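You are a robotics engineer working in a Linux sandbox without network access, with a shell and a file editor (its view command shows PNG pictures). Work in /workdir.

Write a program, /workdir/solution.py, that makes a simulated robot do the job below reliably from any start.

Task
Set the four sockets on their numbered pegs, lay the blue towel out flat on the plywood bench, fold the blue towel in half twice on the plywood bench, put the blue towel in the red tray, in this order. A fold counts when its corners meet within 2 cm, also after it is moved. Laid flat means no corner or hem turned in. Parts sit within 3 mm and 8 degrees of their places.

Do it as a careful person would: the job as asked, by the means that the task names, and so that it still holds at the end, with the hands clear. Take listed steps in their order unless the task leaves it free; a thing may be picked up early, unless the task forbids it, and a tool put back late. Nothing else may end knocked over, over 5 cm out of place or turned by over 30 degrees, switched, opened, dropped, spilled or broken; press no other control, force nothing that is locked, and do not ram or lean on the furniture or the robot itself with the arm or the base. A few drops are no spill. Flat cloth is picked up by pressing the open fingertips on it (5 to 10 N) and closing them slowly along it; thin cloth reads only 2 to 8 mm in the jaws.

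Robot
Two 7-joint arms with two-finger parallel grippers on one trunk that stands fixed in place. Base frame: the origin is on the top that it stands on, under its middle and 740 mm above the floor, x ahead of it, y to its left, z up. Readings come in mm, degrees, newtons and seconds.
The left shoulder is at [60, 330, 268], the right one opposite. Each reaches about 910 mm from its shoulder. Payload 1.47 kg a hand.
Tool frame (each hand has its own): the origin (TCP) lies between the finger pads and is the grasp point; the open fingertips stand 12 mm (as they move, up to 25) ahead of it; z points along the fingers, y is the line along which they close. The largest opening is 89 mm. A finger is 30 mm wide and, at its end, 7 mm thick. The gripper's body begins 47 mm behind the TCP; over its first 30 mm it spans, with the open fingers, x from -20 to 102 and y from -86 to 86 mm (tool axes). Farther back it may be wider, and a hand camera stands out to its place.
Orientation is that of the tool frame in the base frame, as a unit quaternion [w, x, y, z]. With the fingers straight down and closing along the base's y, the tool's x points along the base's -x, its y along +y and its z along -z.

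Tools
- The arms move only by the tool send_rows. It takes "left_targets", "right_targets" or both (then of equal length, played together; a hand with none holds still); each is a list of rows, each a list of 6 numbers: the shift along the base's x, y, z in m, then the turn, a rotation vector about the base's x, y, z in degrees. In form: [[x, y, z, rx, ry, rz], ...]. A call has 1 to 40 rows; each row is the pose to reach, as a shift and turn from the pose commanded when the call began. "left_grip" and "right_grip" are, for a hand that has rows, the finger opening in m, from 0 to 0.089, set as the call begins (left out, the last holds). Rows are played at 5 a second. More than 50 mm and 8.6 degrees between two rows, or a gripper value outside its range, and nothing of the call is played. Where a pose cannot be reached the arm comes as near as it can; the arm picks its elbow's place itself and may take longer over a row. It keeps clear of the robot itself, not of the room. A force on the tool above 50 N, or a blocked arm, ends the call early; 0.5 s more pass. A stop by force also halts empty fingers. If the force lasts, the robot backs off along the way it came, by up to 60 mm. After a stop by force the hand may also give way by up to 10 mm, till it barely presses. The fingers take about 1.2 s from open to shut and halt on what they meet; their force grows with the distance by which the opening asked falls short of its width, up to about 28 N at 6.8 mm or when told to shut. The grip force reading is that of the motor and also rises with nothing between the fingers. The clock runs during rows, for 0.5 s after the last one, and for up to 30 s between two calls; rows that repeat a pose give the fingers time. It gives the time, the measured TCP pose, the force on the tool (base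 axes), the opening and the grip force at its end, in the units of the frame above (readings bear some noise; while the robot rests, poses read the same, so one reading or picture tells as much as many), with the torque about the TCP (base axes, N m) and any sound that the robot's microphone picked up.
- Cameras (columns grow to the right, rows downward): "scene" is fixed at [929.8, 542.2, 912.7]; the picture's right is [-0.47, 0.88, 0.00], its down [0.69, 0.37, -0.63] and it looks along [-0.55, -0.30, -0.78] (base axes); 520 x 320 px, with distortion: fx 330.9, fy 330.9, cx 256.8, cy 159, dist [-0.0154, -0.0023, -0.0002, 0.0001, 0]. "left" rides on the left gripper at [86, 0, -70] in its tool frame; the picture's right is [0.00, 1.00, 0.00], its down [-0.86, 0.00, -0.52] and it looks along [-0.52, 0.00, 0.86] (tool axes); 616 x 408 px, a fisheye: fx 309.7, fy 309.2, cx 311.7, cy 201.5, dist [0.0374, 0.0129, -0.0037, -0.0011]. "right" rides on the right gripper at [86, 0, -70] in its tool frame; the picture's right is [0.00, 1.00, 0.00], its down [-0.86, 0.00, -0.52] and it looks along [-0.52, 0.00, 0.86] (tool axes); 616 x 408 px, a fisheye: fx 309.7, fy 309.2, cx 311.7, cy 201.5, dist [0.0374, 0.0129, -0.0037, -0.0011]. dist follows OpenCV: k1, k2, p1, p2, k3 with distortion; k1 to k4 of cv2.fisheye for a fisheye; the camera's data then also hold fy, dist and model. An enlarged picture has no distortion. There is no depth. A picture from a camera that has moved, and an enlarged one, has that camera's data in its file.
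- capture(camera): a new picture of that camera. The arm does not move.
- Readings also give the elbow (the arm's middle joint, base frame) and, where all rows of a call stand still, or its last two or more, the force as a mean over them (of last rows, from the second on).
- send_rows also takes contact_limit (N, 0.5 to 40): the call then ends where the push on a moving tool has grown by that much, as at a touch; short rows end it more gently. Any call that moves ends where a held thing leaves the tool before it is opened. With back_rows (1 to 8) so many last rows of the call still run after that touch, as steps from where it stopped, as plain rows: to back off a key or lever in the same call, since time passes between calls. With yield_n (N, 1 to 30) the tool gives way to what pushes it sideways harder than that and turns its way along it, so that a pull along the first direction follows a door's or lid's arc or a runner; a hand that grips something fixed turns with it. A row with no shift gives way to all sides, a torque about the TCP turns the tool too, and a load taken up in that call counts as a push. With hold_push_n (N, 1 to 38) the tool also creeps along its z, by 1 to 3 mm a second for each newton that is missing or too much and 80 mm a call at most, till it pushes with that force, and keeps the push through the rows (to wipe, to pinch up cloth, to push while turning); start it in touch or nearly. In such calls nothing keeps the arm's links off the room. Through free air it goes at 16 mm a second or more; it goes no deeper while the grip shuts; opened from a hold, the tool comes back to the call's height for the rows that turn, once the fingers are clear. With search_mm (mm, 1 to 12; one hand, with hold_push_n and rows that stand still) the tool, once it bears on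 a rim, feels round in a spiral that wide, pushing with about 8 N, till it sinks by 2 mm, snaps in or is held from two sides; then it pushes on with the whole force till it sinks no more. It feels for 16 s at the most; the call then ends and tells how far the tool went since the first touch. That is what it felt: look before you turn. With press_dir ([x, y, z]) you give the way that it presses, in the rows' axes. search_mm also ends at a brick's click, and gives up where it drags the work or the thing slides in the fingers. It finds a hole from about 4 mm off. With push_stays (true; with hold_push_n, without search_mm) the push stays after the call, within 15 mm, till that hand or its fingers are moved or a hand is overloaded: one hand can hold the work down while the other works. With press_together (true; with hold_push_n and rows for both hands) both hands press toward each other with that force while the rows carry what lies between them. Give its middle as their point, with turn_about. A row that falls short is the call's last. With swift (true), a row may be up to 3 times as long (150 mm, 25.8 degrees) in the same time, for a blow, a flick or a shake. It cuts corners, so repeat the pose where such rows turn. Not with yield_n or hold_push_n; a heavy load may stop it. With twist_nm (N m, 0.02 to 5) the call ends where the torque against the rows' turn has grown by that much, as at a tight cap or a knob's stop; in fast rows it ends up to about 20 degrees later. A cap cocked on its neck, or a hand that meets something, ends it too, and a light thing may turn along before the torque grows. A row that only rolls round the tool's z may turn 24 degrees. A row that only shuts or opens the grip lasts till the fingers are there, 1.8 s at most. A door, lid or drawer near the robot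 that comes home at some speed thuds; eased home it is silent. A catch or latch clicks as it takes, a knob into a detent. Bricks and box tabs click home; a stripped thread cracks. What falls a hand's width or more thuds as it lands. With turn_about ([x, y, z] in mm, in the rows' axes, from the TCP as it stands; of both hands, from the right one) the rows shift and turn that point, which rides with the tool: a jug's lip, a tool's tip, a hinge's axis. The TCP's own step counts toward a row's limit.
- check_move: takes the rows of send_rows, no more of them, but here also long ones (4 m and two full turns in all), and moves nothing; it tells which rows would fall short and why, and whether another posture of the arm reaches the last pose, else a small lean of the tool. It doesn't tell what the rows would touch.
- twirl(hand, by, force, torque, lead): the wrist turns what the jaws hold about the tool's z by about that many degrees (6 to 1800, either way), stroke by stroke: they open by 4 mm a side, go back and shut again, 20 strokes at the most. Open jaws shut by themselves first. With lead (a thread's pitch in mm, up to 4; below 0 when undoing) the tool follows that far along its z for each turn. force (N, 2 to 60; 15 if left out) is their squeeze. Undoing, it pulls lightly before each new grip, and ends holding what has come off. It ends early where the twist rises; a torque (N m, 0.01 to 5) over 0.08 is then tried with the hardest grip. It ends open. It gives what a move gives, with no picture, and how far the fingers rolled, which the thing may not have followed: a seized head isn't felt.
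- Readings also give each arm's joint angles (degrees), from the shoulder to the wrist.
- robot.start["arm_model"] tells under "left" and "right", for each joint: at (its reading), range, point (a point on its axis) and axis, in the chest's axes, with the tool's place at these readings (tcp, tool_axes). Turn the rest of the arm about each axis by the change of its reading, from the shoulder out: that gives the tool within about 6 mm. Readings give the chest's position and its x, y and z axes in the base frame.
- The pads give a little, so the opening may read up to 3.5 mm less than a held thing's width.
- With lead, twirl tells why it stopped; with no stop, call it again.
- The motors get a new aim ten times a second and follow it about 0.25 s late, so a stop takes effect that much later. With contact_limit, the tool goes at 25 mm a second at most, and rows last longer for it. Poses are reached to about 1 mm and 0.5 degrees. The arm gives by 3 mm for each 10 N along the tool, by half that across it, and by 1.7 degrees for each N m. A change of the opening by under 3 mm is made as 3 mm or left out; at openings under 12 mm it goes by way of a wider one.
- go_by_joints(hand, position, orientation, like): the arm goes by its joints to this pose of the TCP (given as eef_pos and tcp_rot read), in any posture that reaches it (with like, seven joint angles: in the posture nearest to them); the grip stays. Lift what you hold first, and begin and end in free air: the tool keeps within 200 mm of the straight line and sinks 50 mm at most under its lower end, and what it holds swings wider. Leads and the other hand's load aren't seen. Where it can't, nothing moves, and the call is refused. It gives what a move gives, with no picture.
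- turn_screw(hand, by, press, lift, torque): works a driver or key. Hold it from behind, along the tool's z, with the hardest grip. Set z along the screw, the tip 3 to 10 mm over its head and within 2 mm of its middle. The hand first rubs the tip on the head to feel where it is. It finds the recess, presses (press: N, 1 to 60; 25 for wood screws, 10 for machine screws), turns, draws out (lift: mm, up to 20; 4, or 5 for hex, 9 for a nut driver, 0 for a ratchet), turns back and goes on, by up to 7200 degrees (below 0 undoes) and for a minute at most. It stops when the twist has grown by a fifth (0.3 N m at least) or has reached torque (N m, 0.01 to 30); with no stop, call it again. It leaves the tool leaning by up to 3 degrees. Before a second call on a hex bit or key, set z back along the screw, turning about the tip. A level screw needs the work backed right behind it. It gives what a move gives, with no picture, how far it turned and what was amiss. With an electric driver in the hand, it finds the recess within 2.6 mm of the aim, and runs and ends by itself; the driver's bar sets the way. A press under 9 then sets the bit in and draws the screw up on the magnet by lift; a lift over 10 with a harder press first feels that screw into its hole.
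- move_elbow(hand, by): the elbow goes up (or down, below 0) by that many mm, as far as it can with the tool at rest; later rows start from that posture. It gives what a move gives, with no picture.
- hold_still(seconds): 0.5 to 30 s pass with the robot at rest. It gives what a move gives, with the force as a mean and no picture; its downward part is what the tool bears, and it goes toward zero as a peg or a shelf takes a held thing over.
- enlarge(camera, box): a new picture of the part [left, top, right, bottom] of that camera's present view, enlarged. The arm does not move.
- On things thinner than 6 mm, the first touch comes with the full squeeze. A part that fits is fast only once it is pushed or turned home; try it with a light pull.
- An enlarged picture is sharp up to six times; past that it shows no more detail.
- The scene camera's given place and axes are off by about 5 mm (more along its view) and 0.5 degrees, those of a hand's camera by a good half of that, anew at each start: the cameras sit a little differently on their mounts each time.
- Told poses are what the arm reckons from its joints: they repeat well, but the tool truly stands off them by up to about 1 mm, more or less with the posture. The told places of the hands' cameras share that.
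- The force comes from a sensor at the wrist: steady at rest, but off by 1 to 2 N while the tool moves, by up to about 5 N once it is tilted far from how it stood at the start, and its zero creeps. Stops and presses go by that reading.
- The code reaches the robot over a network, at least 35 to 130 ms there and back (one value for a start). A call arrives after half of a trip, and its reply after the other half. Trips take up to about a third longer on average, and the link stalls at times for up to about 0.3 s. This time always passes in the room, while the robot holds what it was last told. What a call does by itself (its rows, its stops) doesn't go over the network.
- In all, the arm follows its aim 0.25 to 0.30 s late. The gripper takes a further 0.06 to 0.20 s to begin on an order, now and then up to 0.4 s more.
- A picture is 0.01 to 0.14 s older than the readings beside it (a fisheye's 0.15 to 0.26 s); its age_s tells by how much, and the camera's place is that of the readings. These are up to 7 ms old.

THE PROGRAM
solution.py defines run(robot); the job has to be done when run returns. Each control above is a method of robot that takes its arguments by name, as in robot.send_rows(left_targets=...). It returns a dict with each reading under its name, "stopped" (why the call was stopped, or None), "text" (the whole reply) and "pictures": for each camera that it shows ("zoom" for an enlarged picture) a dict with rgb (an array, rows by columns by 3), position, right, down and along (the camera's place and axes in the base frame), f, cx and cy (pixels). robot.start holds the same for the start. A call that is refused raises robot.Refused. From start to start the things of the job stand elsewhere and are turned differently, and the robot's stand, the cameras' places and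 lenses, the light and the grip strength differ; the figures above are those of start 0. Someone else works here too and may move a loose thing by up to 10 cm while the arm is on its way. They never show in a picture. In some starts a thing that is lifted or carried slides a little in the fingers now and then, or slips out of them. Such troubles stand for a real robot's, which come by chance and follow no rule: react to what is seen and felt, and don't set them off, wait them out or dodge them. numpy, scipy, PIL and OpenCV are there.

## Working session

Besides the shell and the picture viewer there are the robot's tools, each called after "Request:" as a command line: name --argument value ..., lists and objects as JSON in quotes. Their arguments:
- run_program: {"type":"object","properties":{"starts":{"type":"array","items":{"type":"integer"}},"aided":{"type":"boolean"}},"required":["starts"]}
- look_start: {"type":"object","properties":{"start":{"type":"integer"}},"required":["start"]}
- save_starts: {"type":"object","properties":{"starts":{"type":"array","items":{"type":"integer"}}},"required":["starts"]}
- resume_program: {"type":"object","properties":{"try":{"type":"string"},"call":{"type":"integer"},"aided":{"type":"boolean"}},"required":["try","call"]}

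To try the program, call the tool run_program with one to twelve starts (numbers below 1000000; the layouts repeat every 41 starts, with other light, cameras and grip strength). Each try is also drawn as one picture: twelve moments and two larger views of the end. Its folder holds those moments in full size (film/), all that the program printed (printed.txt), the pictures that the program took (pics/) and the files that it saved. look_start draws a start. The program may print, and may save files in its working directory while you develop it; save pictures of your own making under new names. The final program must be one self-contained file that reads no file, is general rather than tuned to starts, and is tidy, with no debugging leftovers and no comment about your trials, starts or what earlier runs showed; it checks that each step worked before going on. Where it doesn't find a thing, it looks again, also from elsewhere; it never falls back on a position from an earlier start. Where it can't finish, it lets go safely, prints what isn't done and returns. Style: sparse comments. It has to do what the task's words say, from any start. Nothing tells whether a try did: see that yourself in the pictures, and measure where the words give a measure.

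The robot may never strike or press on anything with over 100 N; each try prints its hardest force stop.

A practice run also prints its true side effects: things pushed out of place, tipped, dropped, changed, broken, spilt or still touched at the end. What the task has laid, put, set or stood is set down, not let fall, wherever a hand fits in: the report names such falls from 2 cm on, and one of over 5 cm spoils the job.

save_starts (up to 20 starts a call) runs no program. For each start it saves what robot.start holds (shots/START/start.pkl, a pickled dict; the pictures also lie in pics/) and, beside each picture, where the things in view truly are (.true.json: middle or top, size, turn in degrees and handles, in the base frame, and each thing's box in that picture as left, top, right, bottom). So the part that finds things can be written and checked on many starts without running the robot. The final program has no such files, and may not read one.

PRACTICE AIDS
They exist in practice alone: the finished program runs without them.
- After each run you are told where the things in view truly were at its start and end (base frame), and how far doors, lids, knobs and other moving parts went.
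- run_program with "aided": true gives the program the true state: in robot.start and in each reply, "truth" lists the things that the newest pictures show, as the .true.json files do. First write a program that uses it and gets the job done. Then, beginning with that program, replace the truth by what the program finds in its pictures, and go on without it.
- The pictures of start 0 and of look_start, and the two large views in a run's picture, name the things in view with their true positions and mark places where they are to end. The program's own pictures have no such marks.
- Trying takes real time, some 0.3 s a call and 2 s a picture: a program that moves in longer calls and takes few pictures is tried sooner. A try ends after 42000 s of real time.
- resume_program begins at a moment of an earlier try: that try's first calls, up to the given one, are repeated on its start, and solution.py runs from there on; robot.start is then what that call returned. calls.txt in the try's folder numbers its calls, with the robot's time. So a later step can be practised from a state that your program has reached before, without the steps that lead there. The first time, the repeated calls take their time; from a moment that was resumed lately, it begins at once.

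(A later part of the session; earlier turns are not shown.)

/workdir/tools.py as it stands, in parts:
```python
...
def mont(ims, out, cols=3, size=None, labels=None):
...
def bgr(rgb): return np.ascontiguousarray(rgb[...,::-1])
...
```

View /workdir/tmp/a.png

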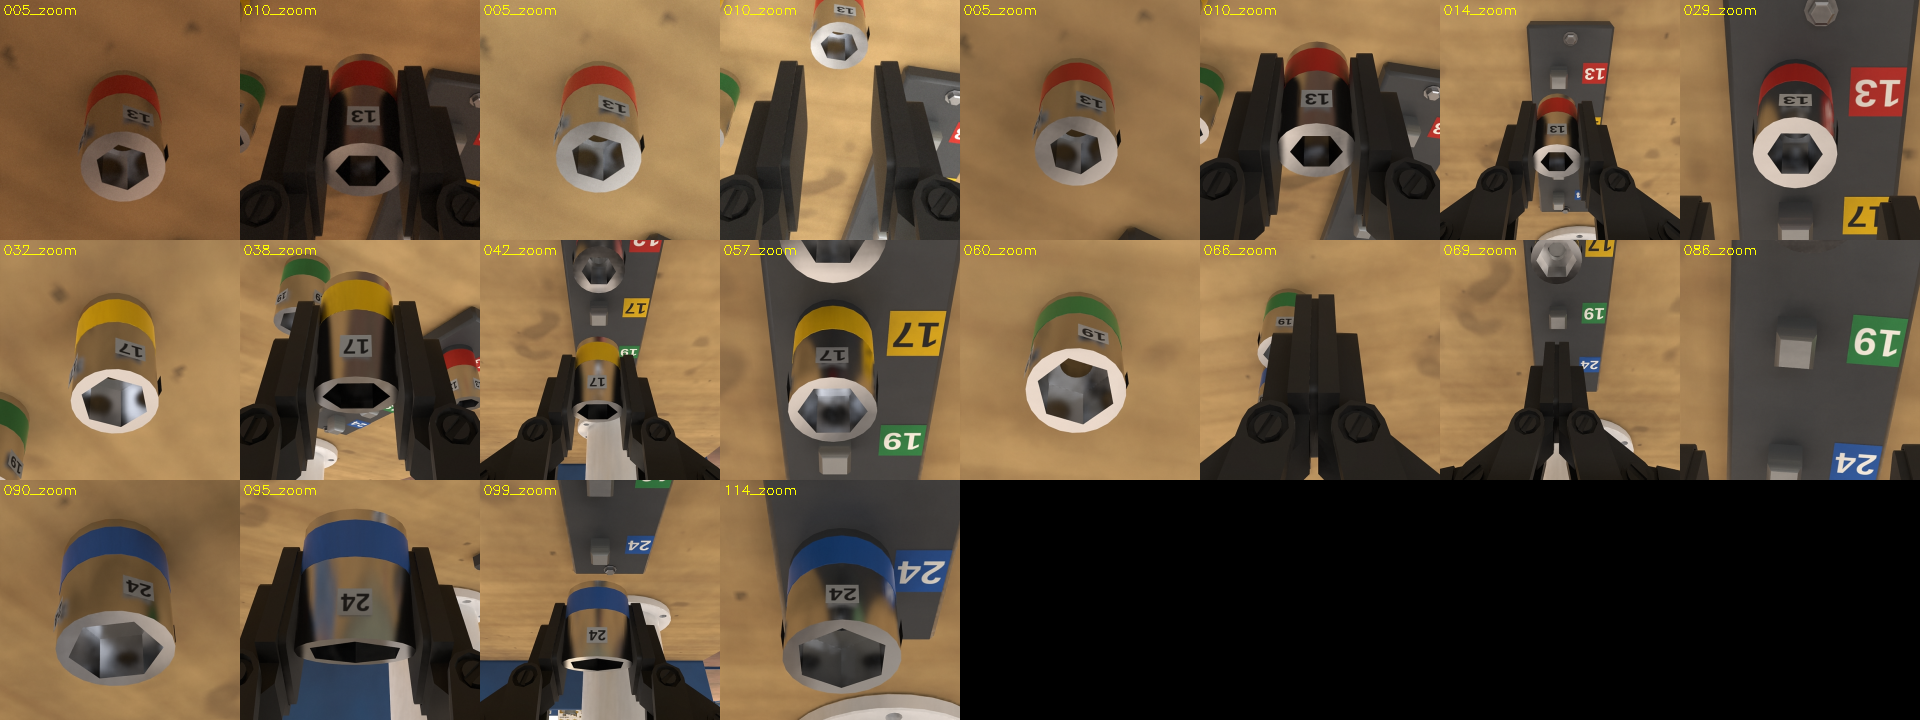

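```bash
cd /workdir; ls; ls src exp runs; cat runs/014_start95/log.txt; cat src/base.py
```

```text
__pycache__
exp
last.sh
mk.sh
pics
runs
shots
solution.py
src
start0
t_geo.py
t_rail.py
tmp
tools.py
exp:
e2.py
e3.py
e4.py
e5.py
e6.py
e7.py
e8.py
prim.py

runs:
002_start1
005_start0
006_start0
007_start0
008_start0
009_start1
009_start12
009_start4
010_start1
010_start12
010_start4
011_start1
012_start1
013_start13
014_start13
014_start54
014_start95

src:
arms.py
base.py
dbg.py
edges.py
grasp r t 11.2 [ 444.  -233.7   35.9] [11.  0.  0.] F [-0.1 -0.2 -0.1] w 22.8 27.9 q [ 62  12 -46 144  17  29  -9] ez 546.9
[{'name': 'thirteen millimetre socket', 'centre': [367.0, -301.0, 72.0], 'size': [23.0, 23.0, 38.0], 'yaw': 90.0, 'tilt': 0, 'foot_top_z': [53.0, 91.0]}, {'name': 'seventeen millimetre socket', 'centre': [431.0, -165.0, 19.0], 'size': [25.0, 25.0, 38.0], 'yaw': -53.0, 'tilt': 0, 'foot_top_z': [0.0, 38.0]}, {'name': 'nineteen millimetre socket', 'centre': [367.0, -175.0, 19.0], 'size': [28.0, 28.0, 38.0], 'yaw': -102.0, 'tilt': 0, 'foot_top_z': [0.0, 38.0]}, {'name': 'twenty-four millimetre socket', 'centre': [262.0, -132.0, 19.0], 'size': [35.0, 35.0, 38.0], 'yaw': -151.0, 'tilt': 0, 'foot_top_z': [0.0, 38.0]}]
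above r t 16.6 [ 367.9 -302.5   65.3] [0. 0. 0.] F [-0.1 -0.1 -0.5] w 22.8 27.7 q [ 52 -18 -51 160 -25  34  23] ez 557.1
z24 False r t 17.5 [ 367.7 -302.3   60.2] [0. 0. 0.] F [-0.1 -0.1 -0.4] w 22.8 27.7 q [ 52 -16 -52 160 -25  32  23] ez 558.0
z22 False r t 18.3 [ 368.1 -302.2   58.3] [0. 0. 0.] F [ 0.4  0.  -0.6] w 22.8 27.7 q [ 53 -16 -52 160 -24  32  23] ez 559.0
z20 False r t 19.2 [ 368.1 -302.2   56.6] [0. 0. 0.] F [ 0.6  0.  -0.3] w 22.8 27.6 q [ 53 -15 -52 160 -24  31  22] ez 558.9
z18 False r t 20.0 [ 368.3 -302.3   54.3] [0. 0. 0.] F [ 0.6 -0.2 -0.8] w 22.8 27.6 q [ 53 -15 -52 160 -24  31  22] ez 560.0
z16 False r t 20.9 [ 368.  -302.1   52.1] [0. 0. 0.] F [ 0.2 -0.1 -0.5] w 22.8 27.4 q [ 54 -14 -53 161 -23  30  22] ez 560.0
z14 False r t 21.8 [ 368.3 -302.4   50.9] [0. 0. 0.] F [ 0.2 -0.2 -0.5] w 22.8 28.1 q [ 54 -14 -53 161 -23  30  21] ez 560.0
z12 False r t 22.6 [ 368.2 -302.6   48.2] [0. 0. 0.] F [ 0.1 -0.3 -0.6] w 22.8 28.1 q [ 54 -13 -54 161 -22  29  21] ez 560.8
z10 False r t 23.5 [ 368.7 -302.2   47.8] [0. 0. 0.] F [-1.8 -0.6  4.6] w 22.8 28.0 q [ 54 -13 -54 161 -22  29  21] ez 560.8
[{'name': 'thirteen millimetre socket', 'centre': [368.0, -302.0, 31.0], 'size': [23.0, 23.0, 38.0], 'yaw': 90.0, 'tilt': 0, 'foot_top_z': [12.0, 50.0]}] [ 368. -302.]
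grasp r t 33.1 [ 431.  -165.8   36.1] [ 37. -12.  -9.] F [-0.2 -0.1  0.1] w 25.1 27.9 q [ 66  23 -41 128  15  51 -23] ez 522.9
[{'name': 'thirteen millimetre socket', 'centre': [368.0, -302.0, 31.0], 'size': [23.0, 23.0, 38.0], 'yaw': 90.0, 'tilt': 0, 'foot_top_z': [12.0, 50.0]}, {'name': 'seventeen millimetre socket', 'centre': [317.0, -301.0, 72.0], 'size': [25.0, 25.0, 38.0], 'yaw': -89.0, 'tilt': 0, 'foot_top_z': [53.0, 91.0]}, {'name': 'nineteen millimetre socket', 'centre': [367.0, -175.0, 19.0], 'size': [28.0, 28.0, 38.0], 'yaw': -102.0, 'tilt': 0, 'foot_top_z': [0.0, 38.0]}, {'name': 'twenty-four millimetre socket', 'centre': [262.0, -132.0, 19.0], 'size': [35.0, 35.0, 38.0], 'yaw': -151.0, 'tilt': 0, 'foot_top_z': [0.0, 38.0]}]
above r t 39.2 [ 317.3 -302.4   64.7] [ -0. -15.   0.] F [ 0.3 -0.1 -0.5] w 25.1 27.5 q [ 57 -18 -54 157 -17  50  19] ez 556.3
z24 False r t 40.0 [ 316.5 -302.5   60.5] [ -0. -15.   0.] F [ 0.  -0.1 -0.6] w 25.1 27.7 q [ 58 -17 -55 157 -17  49  18] ez 556.9
z22 False r t 40.9 [ 316.3 -302.4   58. ] [ -0. -15.   0.] F [-1.6 -0.3 -1.3] w 25.1 27.9 q [ 58 -16 -55 157 -16  49  18] ez 558.1
z20 False r t 41.8 [ 316.2 -302.3   56.8] [ -0. -15.   0.] F [-2.8 -0.4  0.3] w 25.1 28.2 q [ 58 -16 -56 157 -16  48  18] ez 558.0
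z18 False r t 42.6 [ 316.1 -301.8   54.7] [ -0. -15.   0.] F [-3.   0.   0.3] w 25.1 28.3 q [ 58 -15 -56 158 -15  48  17] ez 558.1
z16 False r t 43.5 [ 316.1 -301.9   52. ] [ -0. -15.   0.] F [-2.9  0.5 -0.2] w 25.1 28.3 q [ 59 -15 -56 158 -15  47  17] ez 558.9
z14 False r t 44.3 [ 316.1 -302.    50.4] [ -0. -15.   0.] F [-3.8  0.4  0. ] w 25.1 27.9 q [ 59 -14 -56 158 -14  47  16] ez 559.0
z12 False r t 45.1 [ 316.  -301.8   48.1] [ -0. -15.   0.] F [-3.3  0.   0.6] w 25.1 27.6 q [ 59 -14 -57 158 -14  46  16] ez 559.9
z10 False r t 46.0 [ 316.  -301.8   48.1] [ -0. -15.   0.] F [-5.4  1.   4.8] w 25.1 27.5 q [ 59 -14 -57 158 -14  46  16] ez 559.9
[{'name': 'seventeen millimetre socket', 'centre': [316.0, -302.0, 31.0], 'size': [25.0, 25.0, 38.0], 'yaw': -89.0, 'tilt': 0, 'foot_top_z': [12.0, 50.0]}] [ 317.2 -302. ]
grasp r t 54.1 [ 367.3 -175.2   36.5] [-12.   0.  -0.] F [ 0.  -0.2 -0.1] w 0.0 22.5 q [ 64   0 -37 155   0  25  39] ez 561.0
[{'name': 'thirteen millimetre socket', 'centre': [368.0, -302.0, 31.0], 'size': [23.0, 23.0, 38.0], 'yaw': 90.0, 'tilt': 0, 'foot_top_z': [12.0, 50.0]}, {'name': 'seventeen millimetre socket', 'centre': [316.0, -302.0, 31.0], 'size': [25.0, 25.0, 38.0], 'yaw': -89.0, 'tilt': 0, 'foot_top_z': [12.0, 50.0]}, {'name': 'nineteen millimetre socket', 'centre': [318.0, -148.0, 19.0], 'size': [28.0, 28.0, 38.0], 'yaw': -102.0, 'tilt': 0, 'foot_top_z': [0.0, 38.0]}, {'name': 'twenty-four millimetre socket', 'centre': [262.0, -132.0, 19.0], 'size': [35.0, 35.0, 38.0], 'yaw': -151.0, 'tilt': 0, 'foot_top_z': [0.0, 38.0]}]
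above r t 58.2 [ 263.9 -302.2   65.4] [5. 0. 0.] F [0.3 0.1 0. ] w 0.0 23.2 q [ 37 -47 -43 178 -42  49  30] ez 495.9
z24 False r t 59.0 [ 263.7 -301.9   60.3] [5. 0. 0.] F [ 0.1 -0.2  0. ] w 0.0 23.1 q [ 37 -45 -44 178 -42  47  30] ez 501.0
z22 False r t 59.9 [ 263.8 -301.8   58.5] [5. 0. 0.] F [ 0.  -0.4  0.2] w 0.0 23.1 q [ 37 -45 -44 178 -43  46  30] ez 503.1
z20 False r t 60.8 [ 263.9 -302.    55.9] [5. 0. 0.] F [ 0.  -0.1  0. ] w 0.0 22.4 q [ 37 -44 -44 178 -43  45  30] ez 506.0
z18 False r t 61.6 [ 263.2 -302.2   53.7] [5. 0. 0.] F [ 0.  -0.1  0.1] w 0.0 22.7 q [ 37 -43 -44 179 -44  44  30] ez 508.1
z16 False r t 62.5 [ 263.7 -301.9   52.4] [5. 0. 0.] F [ 0.  -0.2  0.2] w 0.0 22.4 q [ 37 -42 -45 178 -44  44  31] ez 508.9
z14 False r t 63.3 [ 263.6 -301.9   50.6] [5. 0. 0.] F [ 0.  -0.3  0.6] w 0.0 22.5 q [ 37 -42 -45 179 -44  43  31] ez 512.2
z12 False r t 64.2 [ 263.7 -301.9   50.6] [5. 0. 0.] F [-3.  -0.3  7.4] w 0.0 22.1 q [ 37 -42 -45 179 -44  43  31] ez 512.2
z10 False r t 65.0 [ 263.7 -301.9   50.6] [5. 0. 0.] F [-6.6 -0.9 14.8] w 0.0 22.7 q [ 37 -42 -45 178 -44  43  31] ez 512.2
search r t 81.9 [ 262.  -305.1   50.5] [5. 0. 0.] F [ 2.6 -0.9  6.6] w 0.0 22.6 q [ 34 -43 -44 180 -44  43  29] ez 508.9
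[('stopped', None), ("right joints allow a turn about the tool's z of", [150.0, -220.0]), ('the right tool went since the first touch', [-1.9, -3.0, 0.0])]
[{'name': 'nineteen millimetre socket', 'centre': [318.0, -148.0, 19.0], 'size': [28.0, 28.0, 38.0], 'yaw': -102.0, 'tilt': 0, 'foot_top_z': [0.0, 38.0]}] [ 264. -302.]
grasp r t 91.6 [ 258.8 -131.5   32.4] [ 29. -22. -12.] F [ 0.2 -0.4  0. ] w 34.6 27.4 q [ 74   8 -32 146  12  54   3] ez 552.9
[{'name': 'thirteen millimetre socket', 'centre': [368.0, -302.0, 31.0], 'size': [23.0, 23.0, 38.0], 'yaw': 90.0, 'tilt': 0, 'foot_top_z': [12.0, 50.0]}, {'name': 'seventeen millimetre socket', 'centre': [316.0, -302.0, 31.0], 'size': [25.0, 25.0, 38.0], 'yaw': -89.0, 'tilt': 0, 'foot_top_z': [12.0, 50.0]}, {'name': 'nineteen millimetre socket', 'centre': [318.0, -148.0, 19.0], 'size': [28.0, 28.0, 38.0], 'yaw': -102.0, 'tilt': 0, 'foot_top_z': [0.0, 38.0]}, {'name': 'twenty-four millimetre socket', 'centre': [212.0, -301.0, 72.0], 'size': [35.0, 35.0, 38.0], 'yaw': 180.0, 'tilt': 0, 'foot_top_z': [53.0, 91.0]}]
above r t 96.6 [ 211.5 -299.4   61.7] [ -0. -25.   0.] F [ 0.1 -0.4 -1.4] w 34.6 27.7 q [ 48 -31 -47 168 -20  62  24] ez 537.9
z24 False r t 97.5 [ 211.6 -299.    58.1] [ -0. -25.   0.] F [-1.5 -0.5  4.8] w 34.6 27.8 q [ 48 -30 -48 168 -20  61  24] ez 540.0
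z22 False r t 98.3 [ 211.7 -298.9   58.1] [ -0. -25.   0.] F [-3.9 -1.1 12.3] w 34.6 27.6 q [ 49 -29 -47 168 -20  61  24] ez 541.0
z20 False r t 99.2 [ 212.2 -298.8   57.5] [ -0. -25.   0.] F [-4.8 -0.3 16.8] w 34.6 28.2 q [ 49 -29 -48 168 -19  61  24] ez 541.9
z18 False r t 100.0 [ 212.4 -298.5   55.6] [ -0. -25.   0.] F [-3.6 -0.5 17.1] w 34.6 27.8 q [ 49 -29 -48 168 -19  60  24] ez 542.0
z16 False r t 100.9 [ 212.8 -298.8   54.2] [ -0. -25.   0.] F [-3.8 -1.2 17.5] w 34.6 28.1 q [ 49 -28 -48 168 -19  59  23] ez 543.1
z14 False r t 101.7 [ 213.3 -298.9   51.6] [ -0. -25.   0.] F [-1.6  0.2 16. ] w 34.6 27.3 q [ 49 -27 -48 168 -19  59  23] ez 544.0
z12 False r t 102.6 [ 213.4 -299.    49.8] [ -0. -25.   0.] F [-2.6  0.2 18.5] w 34.6 28.7 q [ 50 -27 -48 168 -19  58  23] ez 544.8
z10 False r t 103.5 [ 213.7 -298.9   47.9] [ -0. -25.   0.] F [-2.5 -0.1 18.2] w 34.6 27.4 q [ 50 -26 -49 168 -19  57  23] ez 546.0
[{'name': 'twenty-four millimetre socket', 'centre': [212.0, -302.0, 31.0], 'size': [35.0, 35.0, 38.0], 'yaw': 180.0, 'tilt': 0, 'foot_top_z': [12.0, 50.0]}] [ 213.5 -300.5]
import math

import cv2
import numpy as np
from scipy import ndimage, optimize
from scipy.spatial.transform import Rotation

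HANDS = ("left", "right")
OPEN = 89.0
UP = np.array([0.0, 0.0, 1.0])


class Trouble(Exception):
    pass


def other(hand):
    return "right" if hand == "left" else "left"


def wrap(angle, period=360.0):
    return (angle + period / 2) % period - period / 2


def unit(v):
    v = np.asarray(v, float)
    return v / max(np.linalg.norm(v), 1e-9)


def heading(v):
    return math.degrees(math.atan2(v[1], v[0]))


def toward(angle):
    return np.array([math.cos(math.radians(angle)), math.sin(math.radians(angle))])


def at(xy, z):
    return np.array([xy[0], xy[1], z], float)


def dist(a, b):
    return float(np.linalg.norm(np.asarray(a, float) - np.asarray(b, float)))


def across(v):
    return np.array([-v[1], v[0]])


def pose(xy, z, yaw, lean=(0.0, 0.0)):
    """Position, heading of the camera side, and the level direction (degrees long) in which the fingers swing."""
    return np.array([xy[0], xy[1], z, yaw, lean[0], lean[1]], float)


def swing(lean):
    return Rotation.from_rotvec([lean[1], -lean[0], 0.0], degrees=True)


def tool_rot(p):
    return swing(p[4:]) * Rotation.from_euler("ZX", [p[3], 180.0], degrees=True)


class Picture:
    def __init__(self, data):
        self.data = data
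        self.rgb = np.ascontiguousarray(data["rgb"]).astype(np.uint8)
        self.pos = np.array(data["position"], float)
        self.axes = np.array([data["right"], data["down"], data["along"]], float)
        self.f = np.array([data["f"], data.get("fy", data["f"])], float)
        self.c = np.array([data["cx"], data["cy"]], float)
        self.model = data.get("model")
        self.k = np.array(data.get("dist", np.zeros(5)), float)
        self.h, self.w = self.rgb.shape[:2]

    def project(self, points):
        q = (np.asarray(points, float) - self.pos) @ self.axes.T
        k = self.k
        if self.model == "fisheye":
            r = np.maximum(np.hypot(q[..., 0], q[..., 1]), 1e-9)
            t = np.arctan2(r, q[..., 2])
            t2 = t * t
            bent = t * (1 + t2 * (k[0] + t2 * (k[1] + t2 * (k[2] + t2 * k[3]))))
            uv = q[..., :2] * (np.where(t < 1.4, bent, 9.0) / r)[..., None]
        else:
            uv = q[..., :2] / np.maximum(q[..., 2:], 1e-3)
            r2 = np.minimum((uv ** 2).sum(-1, keepdims=True), 2.0)
            uv = uv * (1 + r2 * (k[0] + r2 * k[1]))
        return uv * self.f + self.c

    def rays(self, pixels):
        uv = (np.asarray(pixels, float) - self.c) / self.f
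        bent = np.maximum(np.linalg.norm(uv, axis=-1, keepdims=True), 1e-9)
        k, t = self.k, bent
        for _ in range(8):
            t2 = t * t
            if self.model == "fisheye":
                t = bent / (1 + t2 * (k[0] + t2 * (k[1] + t2 * (k[2] + t2 * k[3]))))
            else:
                t = bent / (1 + t2 * (k[0] + t2 * k[1]))
        if self.model != "fisheye":
            t = np.arctan(t)
        return np.concatenate([uv / bent * np.sin(t), np.cos(t)], -1) @ self.axes

    def on_plane(self, pixels, z):
        d = self.rays(pixels)
        return self.pos + d * ((z - self.pos[2]) / np.minimum(d[..., 2:], -1e-3))

    def shows(self, points, margin=0):
        uv = self.project(points)
        return ((uv >= margin) & (uv <= np.array([self.w, self.h]) - 1 - margin)).all(-1)

    def sample(self, points, image=None):
        uv = self.project(points).astype(np.float32)
        return cv2.remap(self.rgb if image is None else image, uv[..., 0], uv[..., 1], cv2.INTER_LINEAR)


class Grid:
    """A raster on the bench: columns along x, rows along y."""

    def __init__(self, centre, half, step):
        self.step = step
        self.shape = tuple(int(2 * h / step) + 1 for h in np.broadcast_to(half, 2)[::-1])
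        self.origin = np.asarray(centre[:2], float) - (np.array(self.shape[::-1]) - 1) * step / 2

    def points(self, z=0.0):
        v, u = np.indices(self.shape)
        return np.dstack([self.origin[0] + u * self.step, self.origin[1] + v * self.step, np.full(self.shape, z)])

    def xy(self, cells):
        return self.origin + np.asarray(cells, float) * self.step

    def cells(self, xy):
        return (np.asarray(xy, float)[..., :2] - self.origin) / self.step
```

```bash
cd /workdir; cat src/arms.py src/edges.py src/dbg.py exp/prim.py
```

```text
class Arms:
    """Both arms in absolute terms. Yaw is not wrapped, so that it follows the last joint."""

    def __init__(self, robot):
        self.robot = robot
        self.now = {}
        self.aim = {}
        self.note(robot.start)
        model = robot.start["arm_model"]
        self.shoulder = {h: np.array(model[h]["point"][0]) + robot.start["chest position"] for h in HANDS}
        for hand in HANDS:
            sign = -np.sign(model[hand]["axis"][0][2])
            self.aim[hand] = pose(self.pos(hand), 0, self.azimuth(hand, self.pos(hand)) + sign * self.joints(hand)[6])
            self.settle(hand)

    def note(self, reply):
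        self.now.update({k: v for k, v in reply.items() if k != "pictures"})
        return reply

    def pos(self, hand):
        return np.array(self.now[hand + "_eef_pos"], float)

    def rot(self, hand):
        w, x, y, z = self.now[hand + "_tcp_rot"]
        return Rotation.from_quat([x, y, z, w])

    def force(self, hand):
        return np.array(self.now[hand + "_wrist_force"], float)

    def width(self, hand):
        return float(self.now[hand + "_grip_width"])

    def joints(self, hand):
        return np.array(self.now[hand + "_joint angles"], float)

    def outward(self, hand, xy):
        return unit(np.asarray(xy[:2]) - self.shoulder[hand][:2])

    def azimuth(self, hand, xy):
        return heading(self.outward(hand, xy))

    def radius(self, hand, xy):
        return dist(xy[:2], self.shoulder[hand][:2])

    def stretch(self, hand, p):
        """Distance from the shoulder to the wrist."""
        wrist = p[:3] + swing(p[4:]).apply(at(-76 * self.outward(hand, p), 247))
        return dist(wrist, self.shoulder[hand])

    def reaching(self, hand, xy, z, yaw=None):
        """Fingers as nearly down as the arm's length allows."""
        yaw = self.aim[hand][3] if yaw is None else yaw
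        out = self.outward(hand, xy)
        sense = 1 if self.stretch(hand, pose(xy, z, yaw)) > 400 else -1
        for lean in range(0, 64, 3):
            p = pose(xy, z, yaw, sense * lean * out)
            if 165 < self.stretch(hand, p) < 620:
                break
        return p

    def settle(self, hand):
        """Take the measured pose as the commanded one."""
        rot = self.rot(hand)
        fingers = rot.apply(UP)
        lean = unit(fingers[:2]) * math.degrees(math.acos(np.clip(-fingers[2], -1, 1)))
        yaw = heading((swing(lean).inv() * rot).apply([1, 0, 0]))
        old = self.aim[hand][3]
        self.aim[hand] = pose(self.pos(hand), self.pos(hand)[2], old + wrap(yaw - old), lean)

    def easy_yaw(self, hand, xy, yaw, period=360.0):
        """The equivalent of yaw that keeps the last joint nearest its middle."""
        middle = self.azimuth(hand, xy)
        return middle + wrap(yaw - middle, period)

    def here(self, hand, xy=None, z=None, yaw=None, lean=None):
        now = self.aim[hand]
        return pose(now if xy is None else xy, now[2] if z is None else z,
                    now[3] if yaw is None else yaw, now[4:] if lean is None else lean)

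    def rows(self, hand, poses):
        start = self.aim[hand]
        back = tool_rot(start).inv()
        return [[float(v) for v in np.r_[(p[:3] - start[:3]) / 1000, (tool_rot(p) * back).as_rotvec(degrees=True)]]
                for p in poses]

    def send(self, tracks, grips=None, **options):
        """One call; tracks maps a hand to its poses, row by row. Tells whether it was cut short."""
        for hand, poses in tracks.items():
            options[hand + "_targets"] = self.rows(hand, poses)
        for hand, opening in (grips or {}).items():
            options[hand + "_grip"] = float(np.clip(opening, 0, OPEN)) / 1000
        reply = self.note(self.robot.send_rows(**options))
        halt = reply["stopped"] or next((key for key in reply if "out of reach" in key), None)
        for hand, poses in tracks.items():
            self.aim[hand] = np.array(poses[-1], float)
            if halt or "hold_push_n" in options:
                self.settle(hand)
        return halt

    def tracks(self, ways, speed):
        """Rows through the way points of each hand, leg by leg in step."""
        here = {h: self.aim[h] for h in ways}
        tracks = {h: [] for h in ways}
        for leg in range(len(next(iter(ways.values())))):
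            count = 1
            for h in ways:
                step = ways[h][leg] - here[h]
                count = max(count, math.ceil(np.linalg.norm(step[:3]) / min(speed / 5, 48)),
                            math.ceil((abs(step[3]) + np.linalg.norm(step[4:])) / 8.4))
            for h in ways:
                tracks[h] += list(np.linspace(here[h], ways[h][leg], count + 1)[1:])
                here[h] = ways[h][leg]
        return tracks

    def attempt(self, ways, speed=240.0, grips=None, **options):
        tracks = self.tracks(ways, speed)
        while True:
            total = len(next(iter(tracks.values())))
            count = 1
            while count < min(40, total) and all(
                    np.abs(t[count][3:] - self.aim[h][3:]).sum() < 170 for h, t in tracks.items()):
                count += 1
            halt = self.send({h: t[:count] for h, t in tracks.items()}, grips, **options)
            if halt or count == total:
                return halt
            tracks, grips = {h: t[count:] for h, t in tracks.items()}, None

    def follow(self, ways, **options):
        halt = self.attempt(ways, **options)
        if halt:
            raise Trouble("a move was cut short: " + halt)

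    def move(self, hand, *way, grip=None, **options):
        self.follow({hand: list(way)}, grips=None if grip is None else {hand: grip}, **options)

    def grip(self, hands, opening, rows=1, **options):
        hands = [hands] if isinstance(hands, str) else hands
        return self.send({h: [self.aim[h]] * rows for h in hands}, {h: opening for h in hands}, **options)

    def wait(self, seconds):
        self.note(self.robot.hold_still(seconds=seconds))

    def look(self, camera):
        return Picture(self.note(self.robot.capture(camera=camera))["pictures"][camera])

    def zoom(self, camera, box):
        return Picture(self.note(self.robot.enlarge(camera=camera, box=[int(v) for v in box]))["pictures"]["zoom"])
def edge_hits(picture, image, points, along, inward, span, signed=True):
    """Searches across each model edge for the steepest step in image (rising toward the inside if signed).

    Gives the pixel found, the edge's normal in the picture and the step's height."""
    uv = picture.project(points)
    tangent = picture.project(points + 0.1 * along) - uv
    tangent /= np.maximum(np.linalg.norm(tangent, axis=1, keepdims=True), 1e-9)
    normal = tangent[:, ::-1] * [-1, 1]
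    normal *= np.where(((picture.project(points + 0.1 * inward) - uv) * normal).sum(1) < 0, -1, 1)[:, None]
    scale = picture.f[0] / np.linalg.norm(points - picture.pos, axis=1).mean()
    steps = np.arange(-int(span * scale) - 3, int(span * scale) + 4)
    profile = 0
    for side in (-2, -1, 0, 1, 2):
        spots = (uv[:, None] + steps[None, :, None] * normal[:, None] + side * tangent[:, None]).astype(np.float32)
        profile = profile + cv2.remap(image, spots[..., 0], spots[..., 1], cv2.INTER_LINEAR) / 5
    slope = ndimage.gaussian_filter1d(profile, 1.0, axis=1, order=1, mode="nearest")
    if not signed:
        slope = np.abs(slope)
    best = 1 + np.argmax(slope[:, 1:-1] * (1 - 0.3 * (steps[1:-1] / steps[-1]) ** 2), axis=1)
    a, b, c = (slope[np.arange(len(uv)), best + i] for i in (-1, 0, 1))
    offset = steps[best] + np.clip((a - c) / np.minimum(2 * (a - 2 * b + c), -1e-6), -0.5, 0.5)
    return uv + offset[:, None] * normal, normal, np.maximum(b, 0) * picture.shows(points, steps[-1])


def outline(corners, count, trim=0.15, sides=None):
    """Points on the sides of a level polygon that runs counter-clockwise, with each side's direction."""
    corners = np.asarray(corners, float)
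    points, along = [], []
    for i in range(len(corners)) if sides is None else sides:
        a, b = corners[i], corners[(i + 1) % len(corners)]
        points += [a + t * (b - a) for t in np.linspace(trim, 1 - trim, count)]
        along += [unit(b - a)] * count
    along = np.array(along)
    return np.array(points), along, np.cross(UP, along)


def square(centre, side, z):
    return [at(np.asarray(centre) + side / 2 * np.array(d), z) for d in ((1, -1), (1, 1), (-1, 1), (-1, -1))]
import pickle, time
np.set_printoptions(suppress=True, precision=1, linewidth=250)
_n = [0]
_log = open("log.txt", "a")
def log(*a):
    print(*a, file=_log, flush=True)
def keep(name, obj):
    _n[0] += 1
    if isinstance(obj, Picture):
        obj = obj.data
    pickle.dump(obj, open(f"{_n[0]:03d}_{name}.pkl", "wb"))
def truth(A, word):
    return [t for t in A.now.get("truth", []) if word in t["name"]]
def brief(A, hand, tag=""):
    log(tag, hand[0], "t", A.now["t"], A.pos(hand), A.aim[hand][3:].round(), "F", A.force(hand), "w", A.width(hand), A.now[hand+"_grip_force"], "q", A.joints(hand).round().astype(int), "ez", A.now[hand+"_elbow"][2])
def towel_truth(A, tag=""):
    for t in truth(A, "towel"):
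        log(tag, "towel", np.array(t["own_corners"]).astype(int).tolist(), t["lies_open"], t["top_z"])
def snap(A, centre=(380, 120, 50), half=330, name="s"):
    if not hasattr(A, "scene0"):
        A.scene0 = Picture(A.robot.start["pictures"]["scene"]) if "scene" in A.robot.start.get("pictures", {}) else A.look("scene")
    p = A.scene0
    uv = p.project(np.array(centre, float)); r = half * p.f[0] / dist(centre, p.pos)
    z = A.zoom("scene", [max(0, uv[0]-r), max(0, uv[1]-r), min(p.w, uv[0]+r), min(p.h, uv[1]+r)])
    towel_truth(A, name)
    return z
def corners(A):
    return np.array(truth(A, "towel")[0]["own_corners"])
def bench_xy(A, u, v):
    b = [t for t in A.robot.start["truth"] if "bench" in t["name"]][0]
    e = toward(b["yaw"])
    return np.array(b["top"][:2]) + u*e + v*across(e)
def zoom_at(A, h, P, pt, half_mm, name):
    uv = P.project(np.array(pt, float)); r = max(52, half_mm*P.f[0]/dist(pt, P.pos))
    z = A.zoom(h, [max(0, uv[0]-r), max(0, uv[1]-r), min(P.w, uv[0]+r), min(P.h, uv[1]+r)])
    keep(name, dict(z.data, truth=A.now.get("truth"), tcp=A.pos(h), aim=A.aim[h].copy(), hand=h, width=A.width(h)))
    return z
def view_pose(pt, yaw, pitch, rng, off=0):
    """camera looks at pt from distance rng; pt appears off degrees above the axis"""
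    p = pose([0, 0], 0, yaw, pitch*toward(yaw))
    R = tool_rot(p)
    a = math.radians(31.2 - off)
    p[:3] = np.array(pt) - R.apply(np.array([86, 0, -70]) + rng*np.array([-math.sin(a), 0, math.cos(a)]))
    return p
def pinch(A, h, xy, cdir, opening=40, yaw=None, push=7):
    if yaw is None: yaw = A.easy_yaw(h, xy, cdir + 90, 180)
    z = max(A.pos(h)[2], 130)
    A.move(h, A.here(h, z=z), pose(xy, 130, yaw), pose(xy, 45, yaw), grip=opening)
    A.attempt({h: [pose(xy, 20, yaw)]}, contact_limit=4)
    A.grip(h, 0, rows=2, hold_push_n=push); brief(A, h, "pinched")
    A.grip(h, 0)
def tension(A, e, limit=3.0, step=5, most=20):
    L, R = HANDS
    for i in range(most):
        A.follow({L: [A.here(L, A.aim[L][:2]+e*step)], R: [A.here(R, A.aim[R][:2]-e*step)]})
        f = (A.force(R)-A.force(L))[:2] @ e / 2
        log("span", round(dist(A.pos(L), A.pos(R))), round(f, 1), A.width(L), A.width(R))
        if f > limit: break
```

```bash
cd /workdir; cat exp/e8.py; cat t_rail.py; cat tools.py; cat mk.sh last.sh
```

```text
def run(robot):
    A = Arms(robot)
    L, R = HANDS
    A.move(L, A.here(L, [330, 400], z=300))
    h = R
    b = truth(A, "bench")[0]
    socks = truth(A, "socket")
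    offs = [(0, 0, 0, 0), (1.2, 0, 0, 15), (0, 0, 5, 0), (1.5, 1.5, 0, 25)]
    for k, s in enumerate(socks):
        c = np.array(s["centre"][:2]); dia = s["size"][0]
        dx, dy, dyaw, pitch = offs[k]
        yaw = A.easy_yaw(h, c, s["yaw"], 90)
        tilt = lambda xy, z, yaw: pose(xy, z, yaw, -pitch*toward(yaw))
        A.move(h, A.here(h, z=130), tilt(c, 130, yaw+20), tilt(c, 100, yaw+20), grip=OPEN)
        P = A.look(h); zoom_at(A, h, P, at(c, 20), 35, f"hover{k}")
        A.move(h, tilt(c, 90, yaw), tilt(c, 36, yaw), grip=dia+16)
        A.grip(h, 0); brief(A, h, "grasp")
        A.move(h, tilt(c, 100, yaw))
        P = A.look(h); zoom_at(A, h, P, A.pos(h)-[0,0,15], 35, f"held{k}")
        peg = bench_xy(A, -402, -140+(k-1.5)*52)
        yaw2 = A.easy_yaw(h, peg, b["yaw"], 90)
        A.move(h, tilt(peg, 100, yaw2), tilt(peg, 36+25+28, yaw2))
        P = A.look(h); keep(f"full{k}", P); zoom_at(A, h, P, A.pos(h)-[0,0,35], 60, f"over{k}")
        log(truth(A, "socket"))
        peg = peg + [dx, dy]; yaw2 += dyaw
        A.move(h, tilt(peg, 36+29, yaw2)); brief(A, h, "above")
        for z in (24, 22, 20, 18, 16, 14, 12, 10):
            r = A.attempt({h: [tilt(peg, 36+z, yaw2)]}, contact_limit=12); brief(A, h, f"z{z} {bool(r)}")
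            if r: break
        if A.pos(h)[2] > 36+14:
            r = A.note(robot.send_rows(right_targets=[[0]*6]*3, hold_push_n=12, search_mm=4, press_dir=[0,0,-1])); A.settle(h); brief(A, h, "search"); log([(k, v) for k, v in r.items() if not k.startswith(("left_", "right_", "chest")) and k not in ("t", "text", "truth", "pictures")])
        A.grip(h, dia+12)
        A.move(h, A.here(h, z=110))
        P = A.look(h); zoom_at(A, h, P, at(peg, 30), 35, f"set{k}")
        log([t for t in truth(A, "socket") if t["name"] == s["name"]], peg)
import sys,pickle,json,glob,copy
exec(open('src/base.py').read()); exec(open('src/edges.py').read())
from tools import *
np.set_printoptions(suppress=True,precision=2,linewidth=200)
fs=sorted(glob.glob('runs/013_start13/*_rail.pkl')+glob.glob('runs/013_start13/*_peg.pkl'))
D=[pickle.load(open(f,'rb')) for f in fs]
Ps=[Picture(d) for d in D]
def corr(P,c):
    Q=copy.copy(P); Q.pos=P.pos+c[:3]@P.axes; Q.axes=Rotation.from_rotvec(c[3:6],degrees=True).as_matrix().T@P.axes; return Q
def hue_masks(rgb):
    h=cv2.cvtColor(rgb,cv2.COLOR_RGB2HSV).astype(int); H,S,V=h[...,0],h[...,1],h[...,2]
    return [((H<5)|(H>172))&(S>160),(H>16)&(H<28)&(S>200),(H>45)&(H<85)&(S>90),(H>100)&(H<125)&(S>110)]
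def chroma(rgb):
    f=rgb.astype(np.float32); return f.max(2)-f.min(2)
# g: x,y,yaw,ztop,pitch,lsize,loff,psize,pz
def model(g):
    R=Rotation.from_euler('z',g[2],degrees=True)
    out=[]
    for k in range(4):
        x=(1.5-k)*g[4]
        for kind,(c,s,z,sides) in enumerate((((x,-g[6]),g[5],g[3],(0,1,2)),((x,0),g[7],g[8],None))):
            p,a,i=outline(square(c,s,z),6,0.15,sides)
            out.append((kind,k,R.apply(p)+[g[0],g[1],0],R.apply(a),R.apply(i)))
    return out
obs=[]
for P in Ps[::2]:
    for k,m in enumerate(hue_masks(P.rgb)):
        n,l,st,ce=cv2.connectedComponentsWithStats(m.astype(np.uint8))
        for j in range(1,n):
            w=P.on_plane(st[j,:2]+st[j,2:4]/2-.5,10)
            if st[j,4]>500 and dist(w[:2],(295+(1.5-k)*54,-340))<20 and P.shows(w,40): obs.append((P,k,st[j,:2]+st[j,2:4]/2-.5))
print(len(obs))
def r0(x): return np.concatenate([corr(P,x[:6]).project(np.array([x[6]+(1.5-k)*x[8],x[7],10.]))-uv for P,k,uv in obs]+[x[3:6]*3])
x=optimize.least_squares(r0,np.r_[np.zeros(6),295,-340,54],loss='soft_l1').x; print(x)
x=np.r_[x[:6],x[6],x[7]+25,0,10,x[8],18,25,10,24]
for span in (2.5,1.5,0.8,0.5):
    hits=[]
    for pi,P in enumerate(Ps):
        Q=corr(P,x[:6]); ims=[chroma(P.rgb),P.rgb.astype(np.float32).min(2)]
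        for mi,(kind,k,p,a,i) in enumerate(model(x[6:])):
            uv,n,w=edge_hits(Q,ims[kind],p,a,i,span)
            if (w>2).any(): hits.append((pi,mi,uv,n,(w>2)*dist(p[0],Q.pos)/Q.f[0]))
    def res(x):
        M=model(x[6:]); Q=[corr(P,x[:6]) for P in Ps]
        return np.concatenate([((Q[pi].project(M[mi][2])-uv)*n).sum(1)*w for pi,mi,uv,n,w in hits])
    f=optimize.least_squares(res,x,loss='cauchy',f_scale=0.15); x=f.x; print(x,np.median(np.abs(f.fun[f.fun!=0])))
ims=[]
for P in Ps:
    Q=corr(P,x[:6]); im=bgr(P.rgb)
    for m in model(x[6:]):
        for uv in Q.project(m[2]): cv2.circle(im,tuple(uv.round().astype(int).clip(-9,999).tolist()),1,(255,255,0),-1)
    ims.append(im)
mont(ims[:8],'tmp/a.png',4,450)
# per picture pose free
H=[]
x0=x.copy()
C=np.tile(x[:6],(len(Ps),1)); g=x[6:].copy(); g[3]=12; g[8]=25
for span in (3,2.5,1.5,0.8,0.5):
    hits=[]
    for pi,P in enumerate(Ps):
        Q=corr(P,C[pi]); ims=[chroma(P.rgb),P.rgb.astype(np.float32).min(2)]
        for mi,(kind,k,p,a,i) in enumerate(model(g)):
            uv,n,w=edge_hits(Q,ims[kind],p,a,i,span)
            if (w>2).any(): hits.append((pi,mi,uv,n,(w>2)*dist(p[0],Q.pos)/Q.f[0]))
    def res(y):
        gg=np.r_[g[:5],y[:4]]; gg[4]=52; M=model(gg); CC=y[4:].reshape(-1,6); Q=[corr(P,CC[i]) for i,P in enumerate(Ps)]
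        return np.concatenate([((Q[pi].project(M[mi][2])-uv)*n).sum(1)*w for pi,mi,uv,n,w in hits]+[(CC[:,3:]-x0[3:6]).ravel()*0.5,(CC[:,:3]-x0[:3]).ravel()*0.02])
    f=optimize.least_squares(res,np.r_[g[5:],C.ravel()],loss='cauchy',f_scale=0.15); g[5:]=f.x[:4]; g[4]=52; C=f.x[4:].reshape(-1,6); print(g,np.median(np.abs(f.fun[f.fun!=0])))
print(C)
for P,c in zip(Ps,C): print(c[:3]@P.axes, P.data['age_s'])
import cv2, numpy as np, glob, pickle, sys, os
def mont(ims, out, cols=3, size=None, labels=None):
    ims=[cv2.imread(i) if isinstance(i,str) else i for i in ims]
    ims=[cv2.cvtColor(i,cv2.COLOR_GRAY2BGR) if i.ndim==2 else i for i in ims]
    if size: ims=[cv2.resize(i,None,fx=size/max(i.shape[:2]),fy=size/max(i.shape[:2]),interpolation=cv2.INTER_AREA if size<max(i.shape[:2]) else cv2.INTER_CUBIC) for i in ims]
    H=max(i.shape[0] for i in ims); W=max(i.shape[1] for i in ims)
    rows=(len(ims)+cols-1)//cols
    M=np.zeros((rows*H,cols*W,3),np.uint8)
    for k,i in enumerate(ims):
        i=np.ascontiguousarray(i).copy()
        if labels: cv2.putText(i,str(labels[k]),(3,14),0,0.45,(0,255,255),1)
        M[k//cols*H:k//cols*H+i.shape[0],k%cols*W:k%cols*W+i.shape[1]]=i
    cv2.imwrite(out,M)
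def bgr(rgb): return np.ascontiguousarray(rgb[...,::-1])
if __name__=='__main__':
    out,cols,size=sys.argv[1],int(sys.argv[2]),int(sys.argv[3])
    mont(sys.argv[4:],out,cols,size,[os.path.basename(f)[:-4] for f in sys.argv[4:]])
#!/bin/bash
# usage: mk.sh file...  (concatenate into solution.py)
cd /workdir
: > solution.py
for f in "$@"; do cat $f >> solution.py; printf '\n\n' >> solution.py; done
python3 -m py_compile solution.py
#!/bin/bash
# folders of the newest run
n=$(ls /workdir/runs | sort -n | tail -1 | cut -d_ -f1)
ls -d /workdir/runs/${n}_* | sort -V
```

```bash
cd /workdir; ls runs/014_start95 runs/014_start13; python3 - <<'E'
import pickle,glob
from tools import *
fs=sorted(glob.glob('runs/014_start95/*.pkl'))
ims=[bgr(pickle.load(open(f,'rb'))['rgb']) for f in fs]
mont(ims,'tmp/a.png',5,380,[f.split('/')[-1][:-4] for f in fs])
E
cat runs/014_start13/log.txt | cut -c1-250; cat runs/014_start13/printed.txt | tail; cat runs/014_start13/calls.txt | cut -c1-200
```

```text
runs/014_start13:
001_hover0.pkl
002_held0.pkl
calls.txt
film
film.png
log.txt
pics
printed.txt
solution.py

runs/014_start95:
001_hover0.pkl
002_held0.pkl
003_full0.pkl
004_over0.pkl
005_set0.pkl
006_hover1.pkl
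007_held1.pkl
008_full1.pkl
009_over1.pkl
010_set1.pkl
011_hover2.pkl
012_held2.pkl
013_full2.pkl
014_over2.pkl
015_set2.pkl
016_hover3.pkl
017_held3.pkl
018_full3.pkl
019_over3.pkl
020_set3.pkl
calls.txt
film
film.png
log.txt
pics
printed.txt
solution.py
grasp r t 11.0 [ 444.6 -233.3   35.6] [11.  0.  0.] F [ 0.1 -0.2 -0.1] w 22.6 25.6 q [ 60  12 -44 144  17  29  -9] ez 546.9
  File "solution.py", line 352, in run
    A.move(h, tilt(peg, 100, yaw2), tilt(peg, 36+25+28, yaw2))
    ~~~~~~^^^^^^^^^^^^^^^^^^^^^^^^^^^^^^^^^^^^^^^^^^^^^^^^^^^^
  File "solution.py", line 269, in move
    self.follow({hand: list(way)}, grips=None if grip is None else {hand: grip}, **options)
    ~~~~~~~~~~~^^^^^^^^^^^^^^^^^^^^^^^^^^^^^^^^^^^^^^^^^^^^^^^^^^^^^^^^^^^^^^^^^^^^^^^^^^^^
  File "solution.py", line 266, in follow
    raise Trouble("a move was cut short: " + halt)
<run_path>.Trouble: a move was cut short: stopped in row 4 (right hand): the held thing left the tool; the commanded pose is now the measured one
1 2.4 s send_rows
2 7.6 s send_rows
3 7.8 s capture
4 7.9 s enlarge
5 9.6 s send_rows
6 11.0 s send_rows
7 12.0 s send_rows
8 12.2 s capture
9 12.3 s enlarge
10 13.9 s send_rows
```

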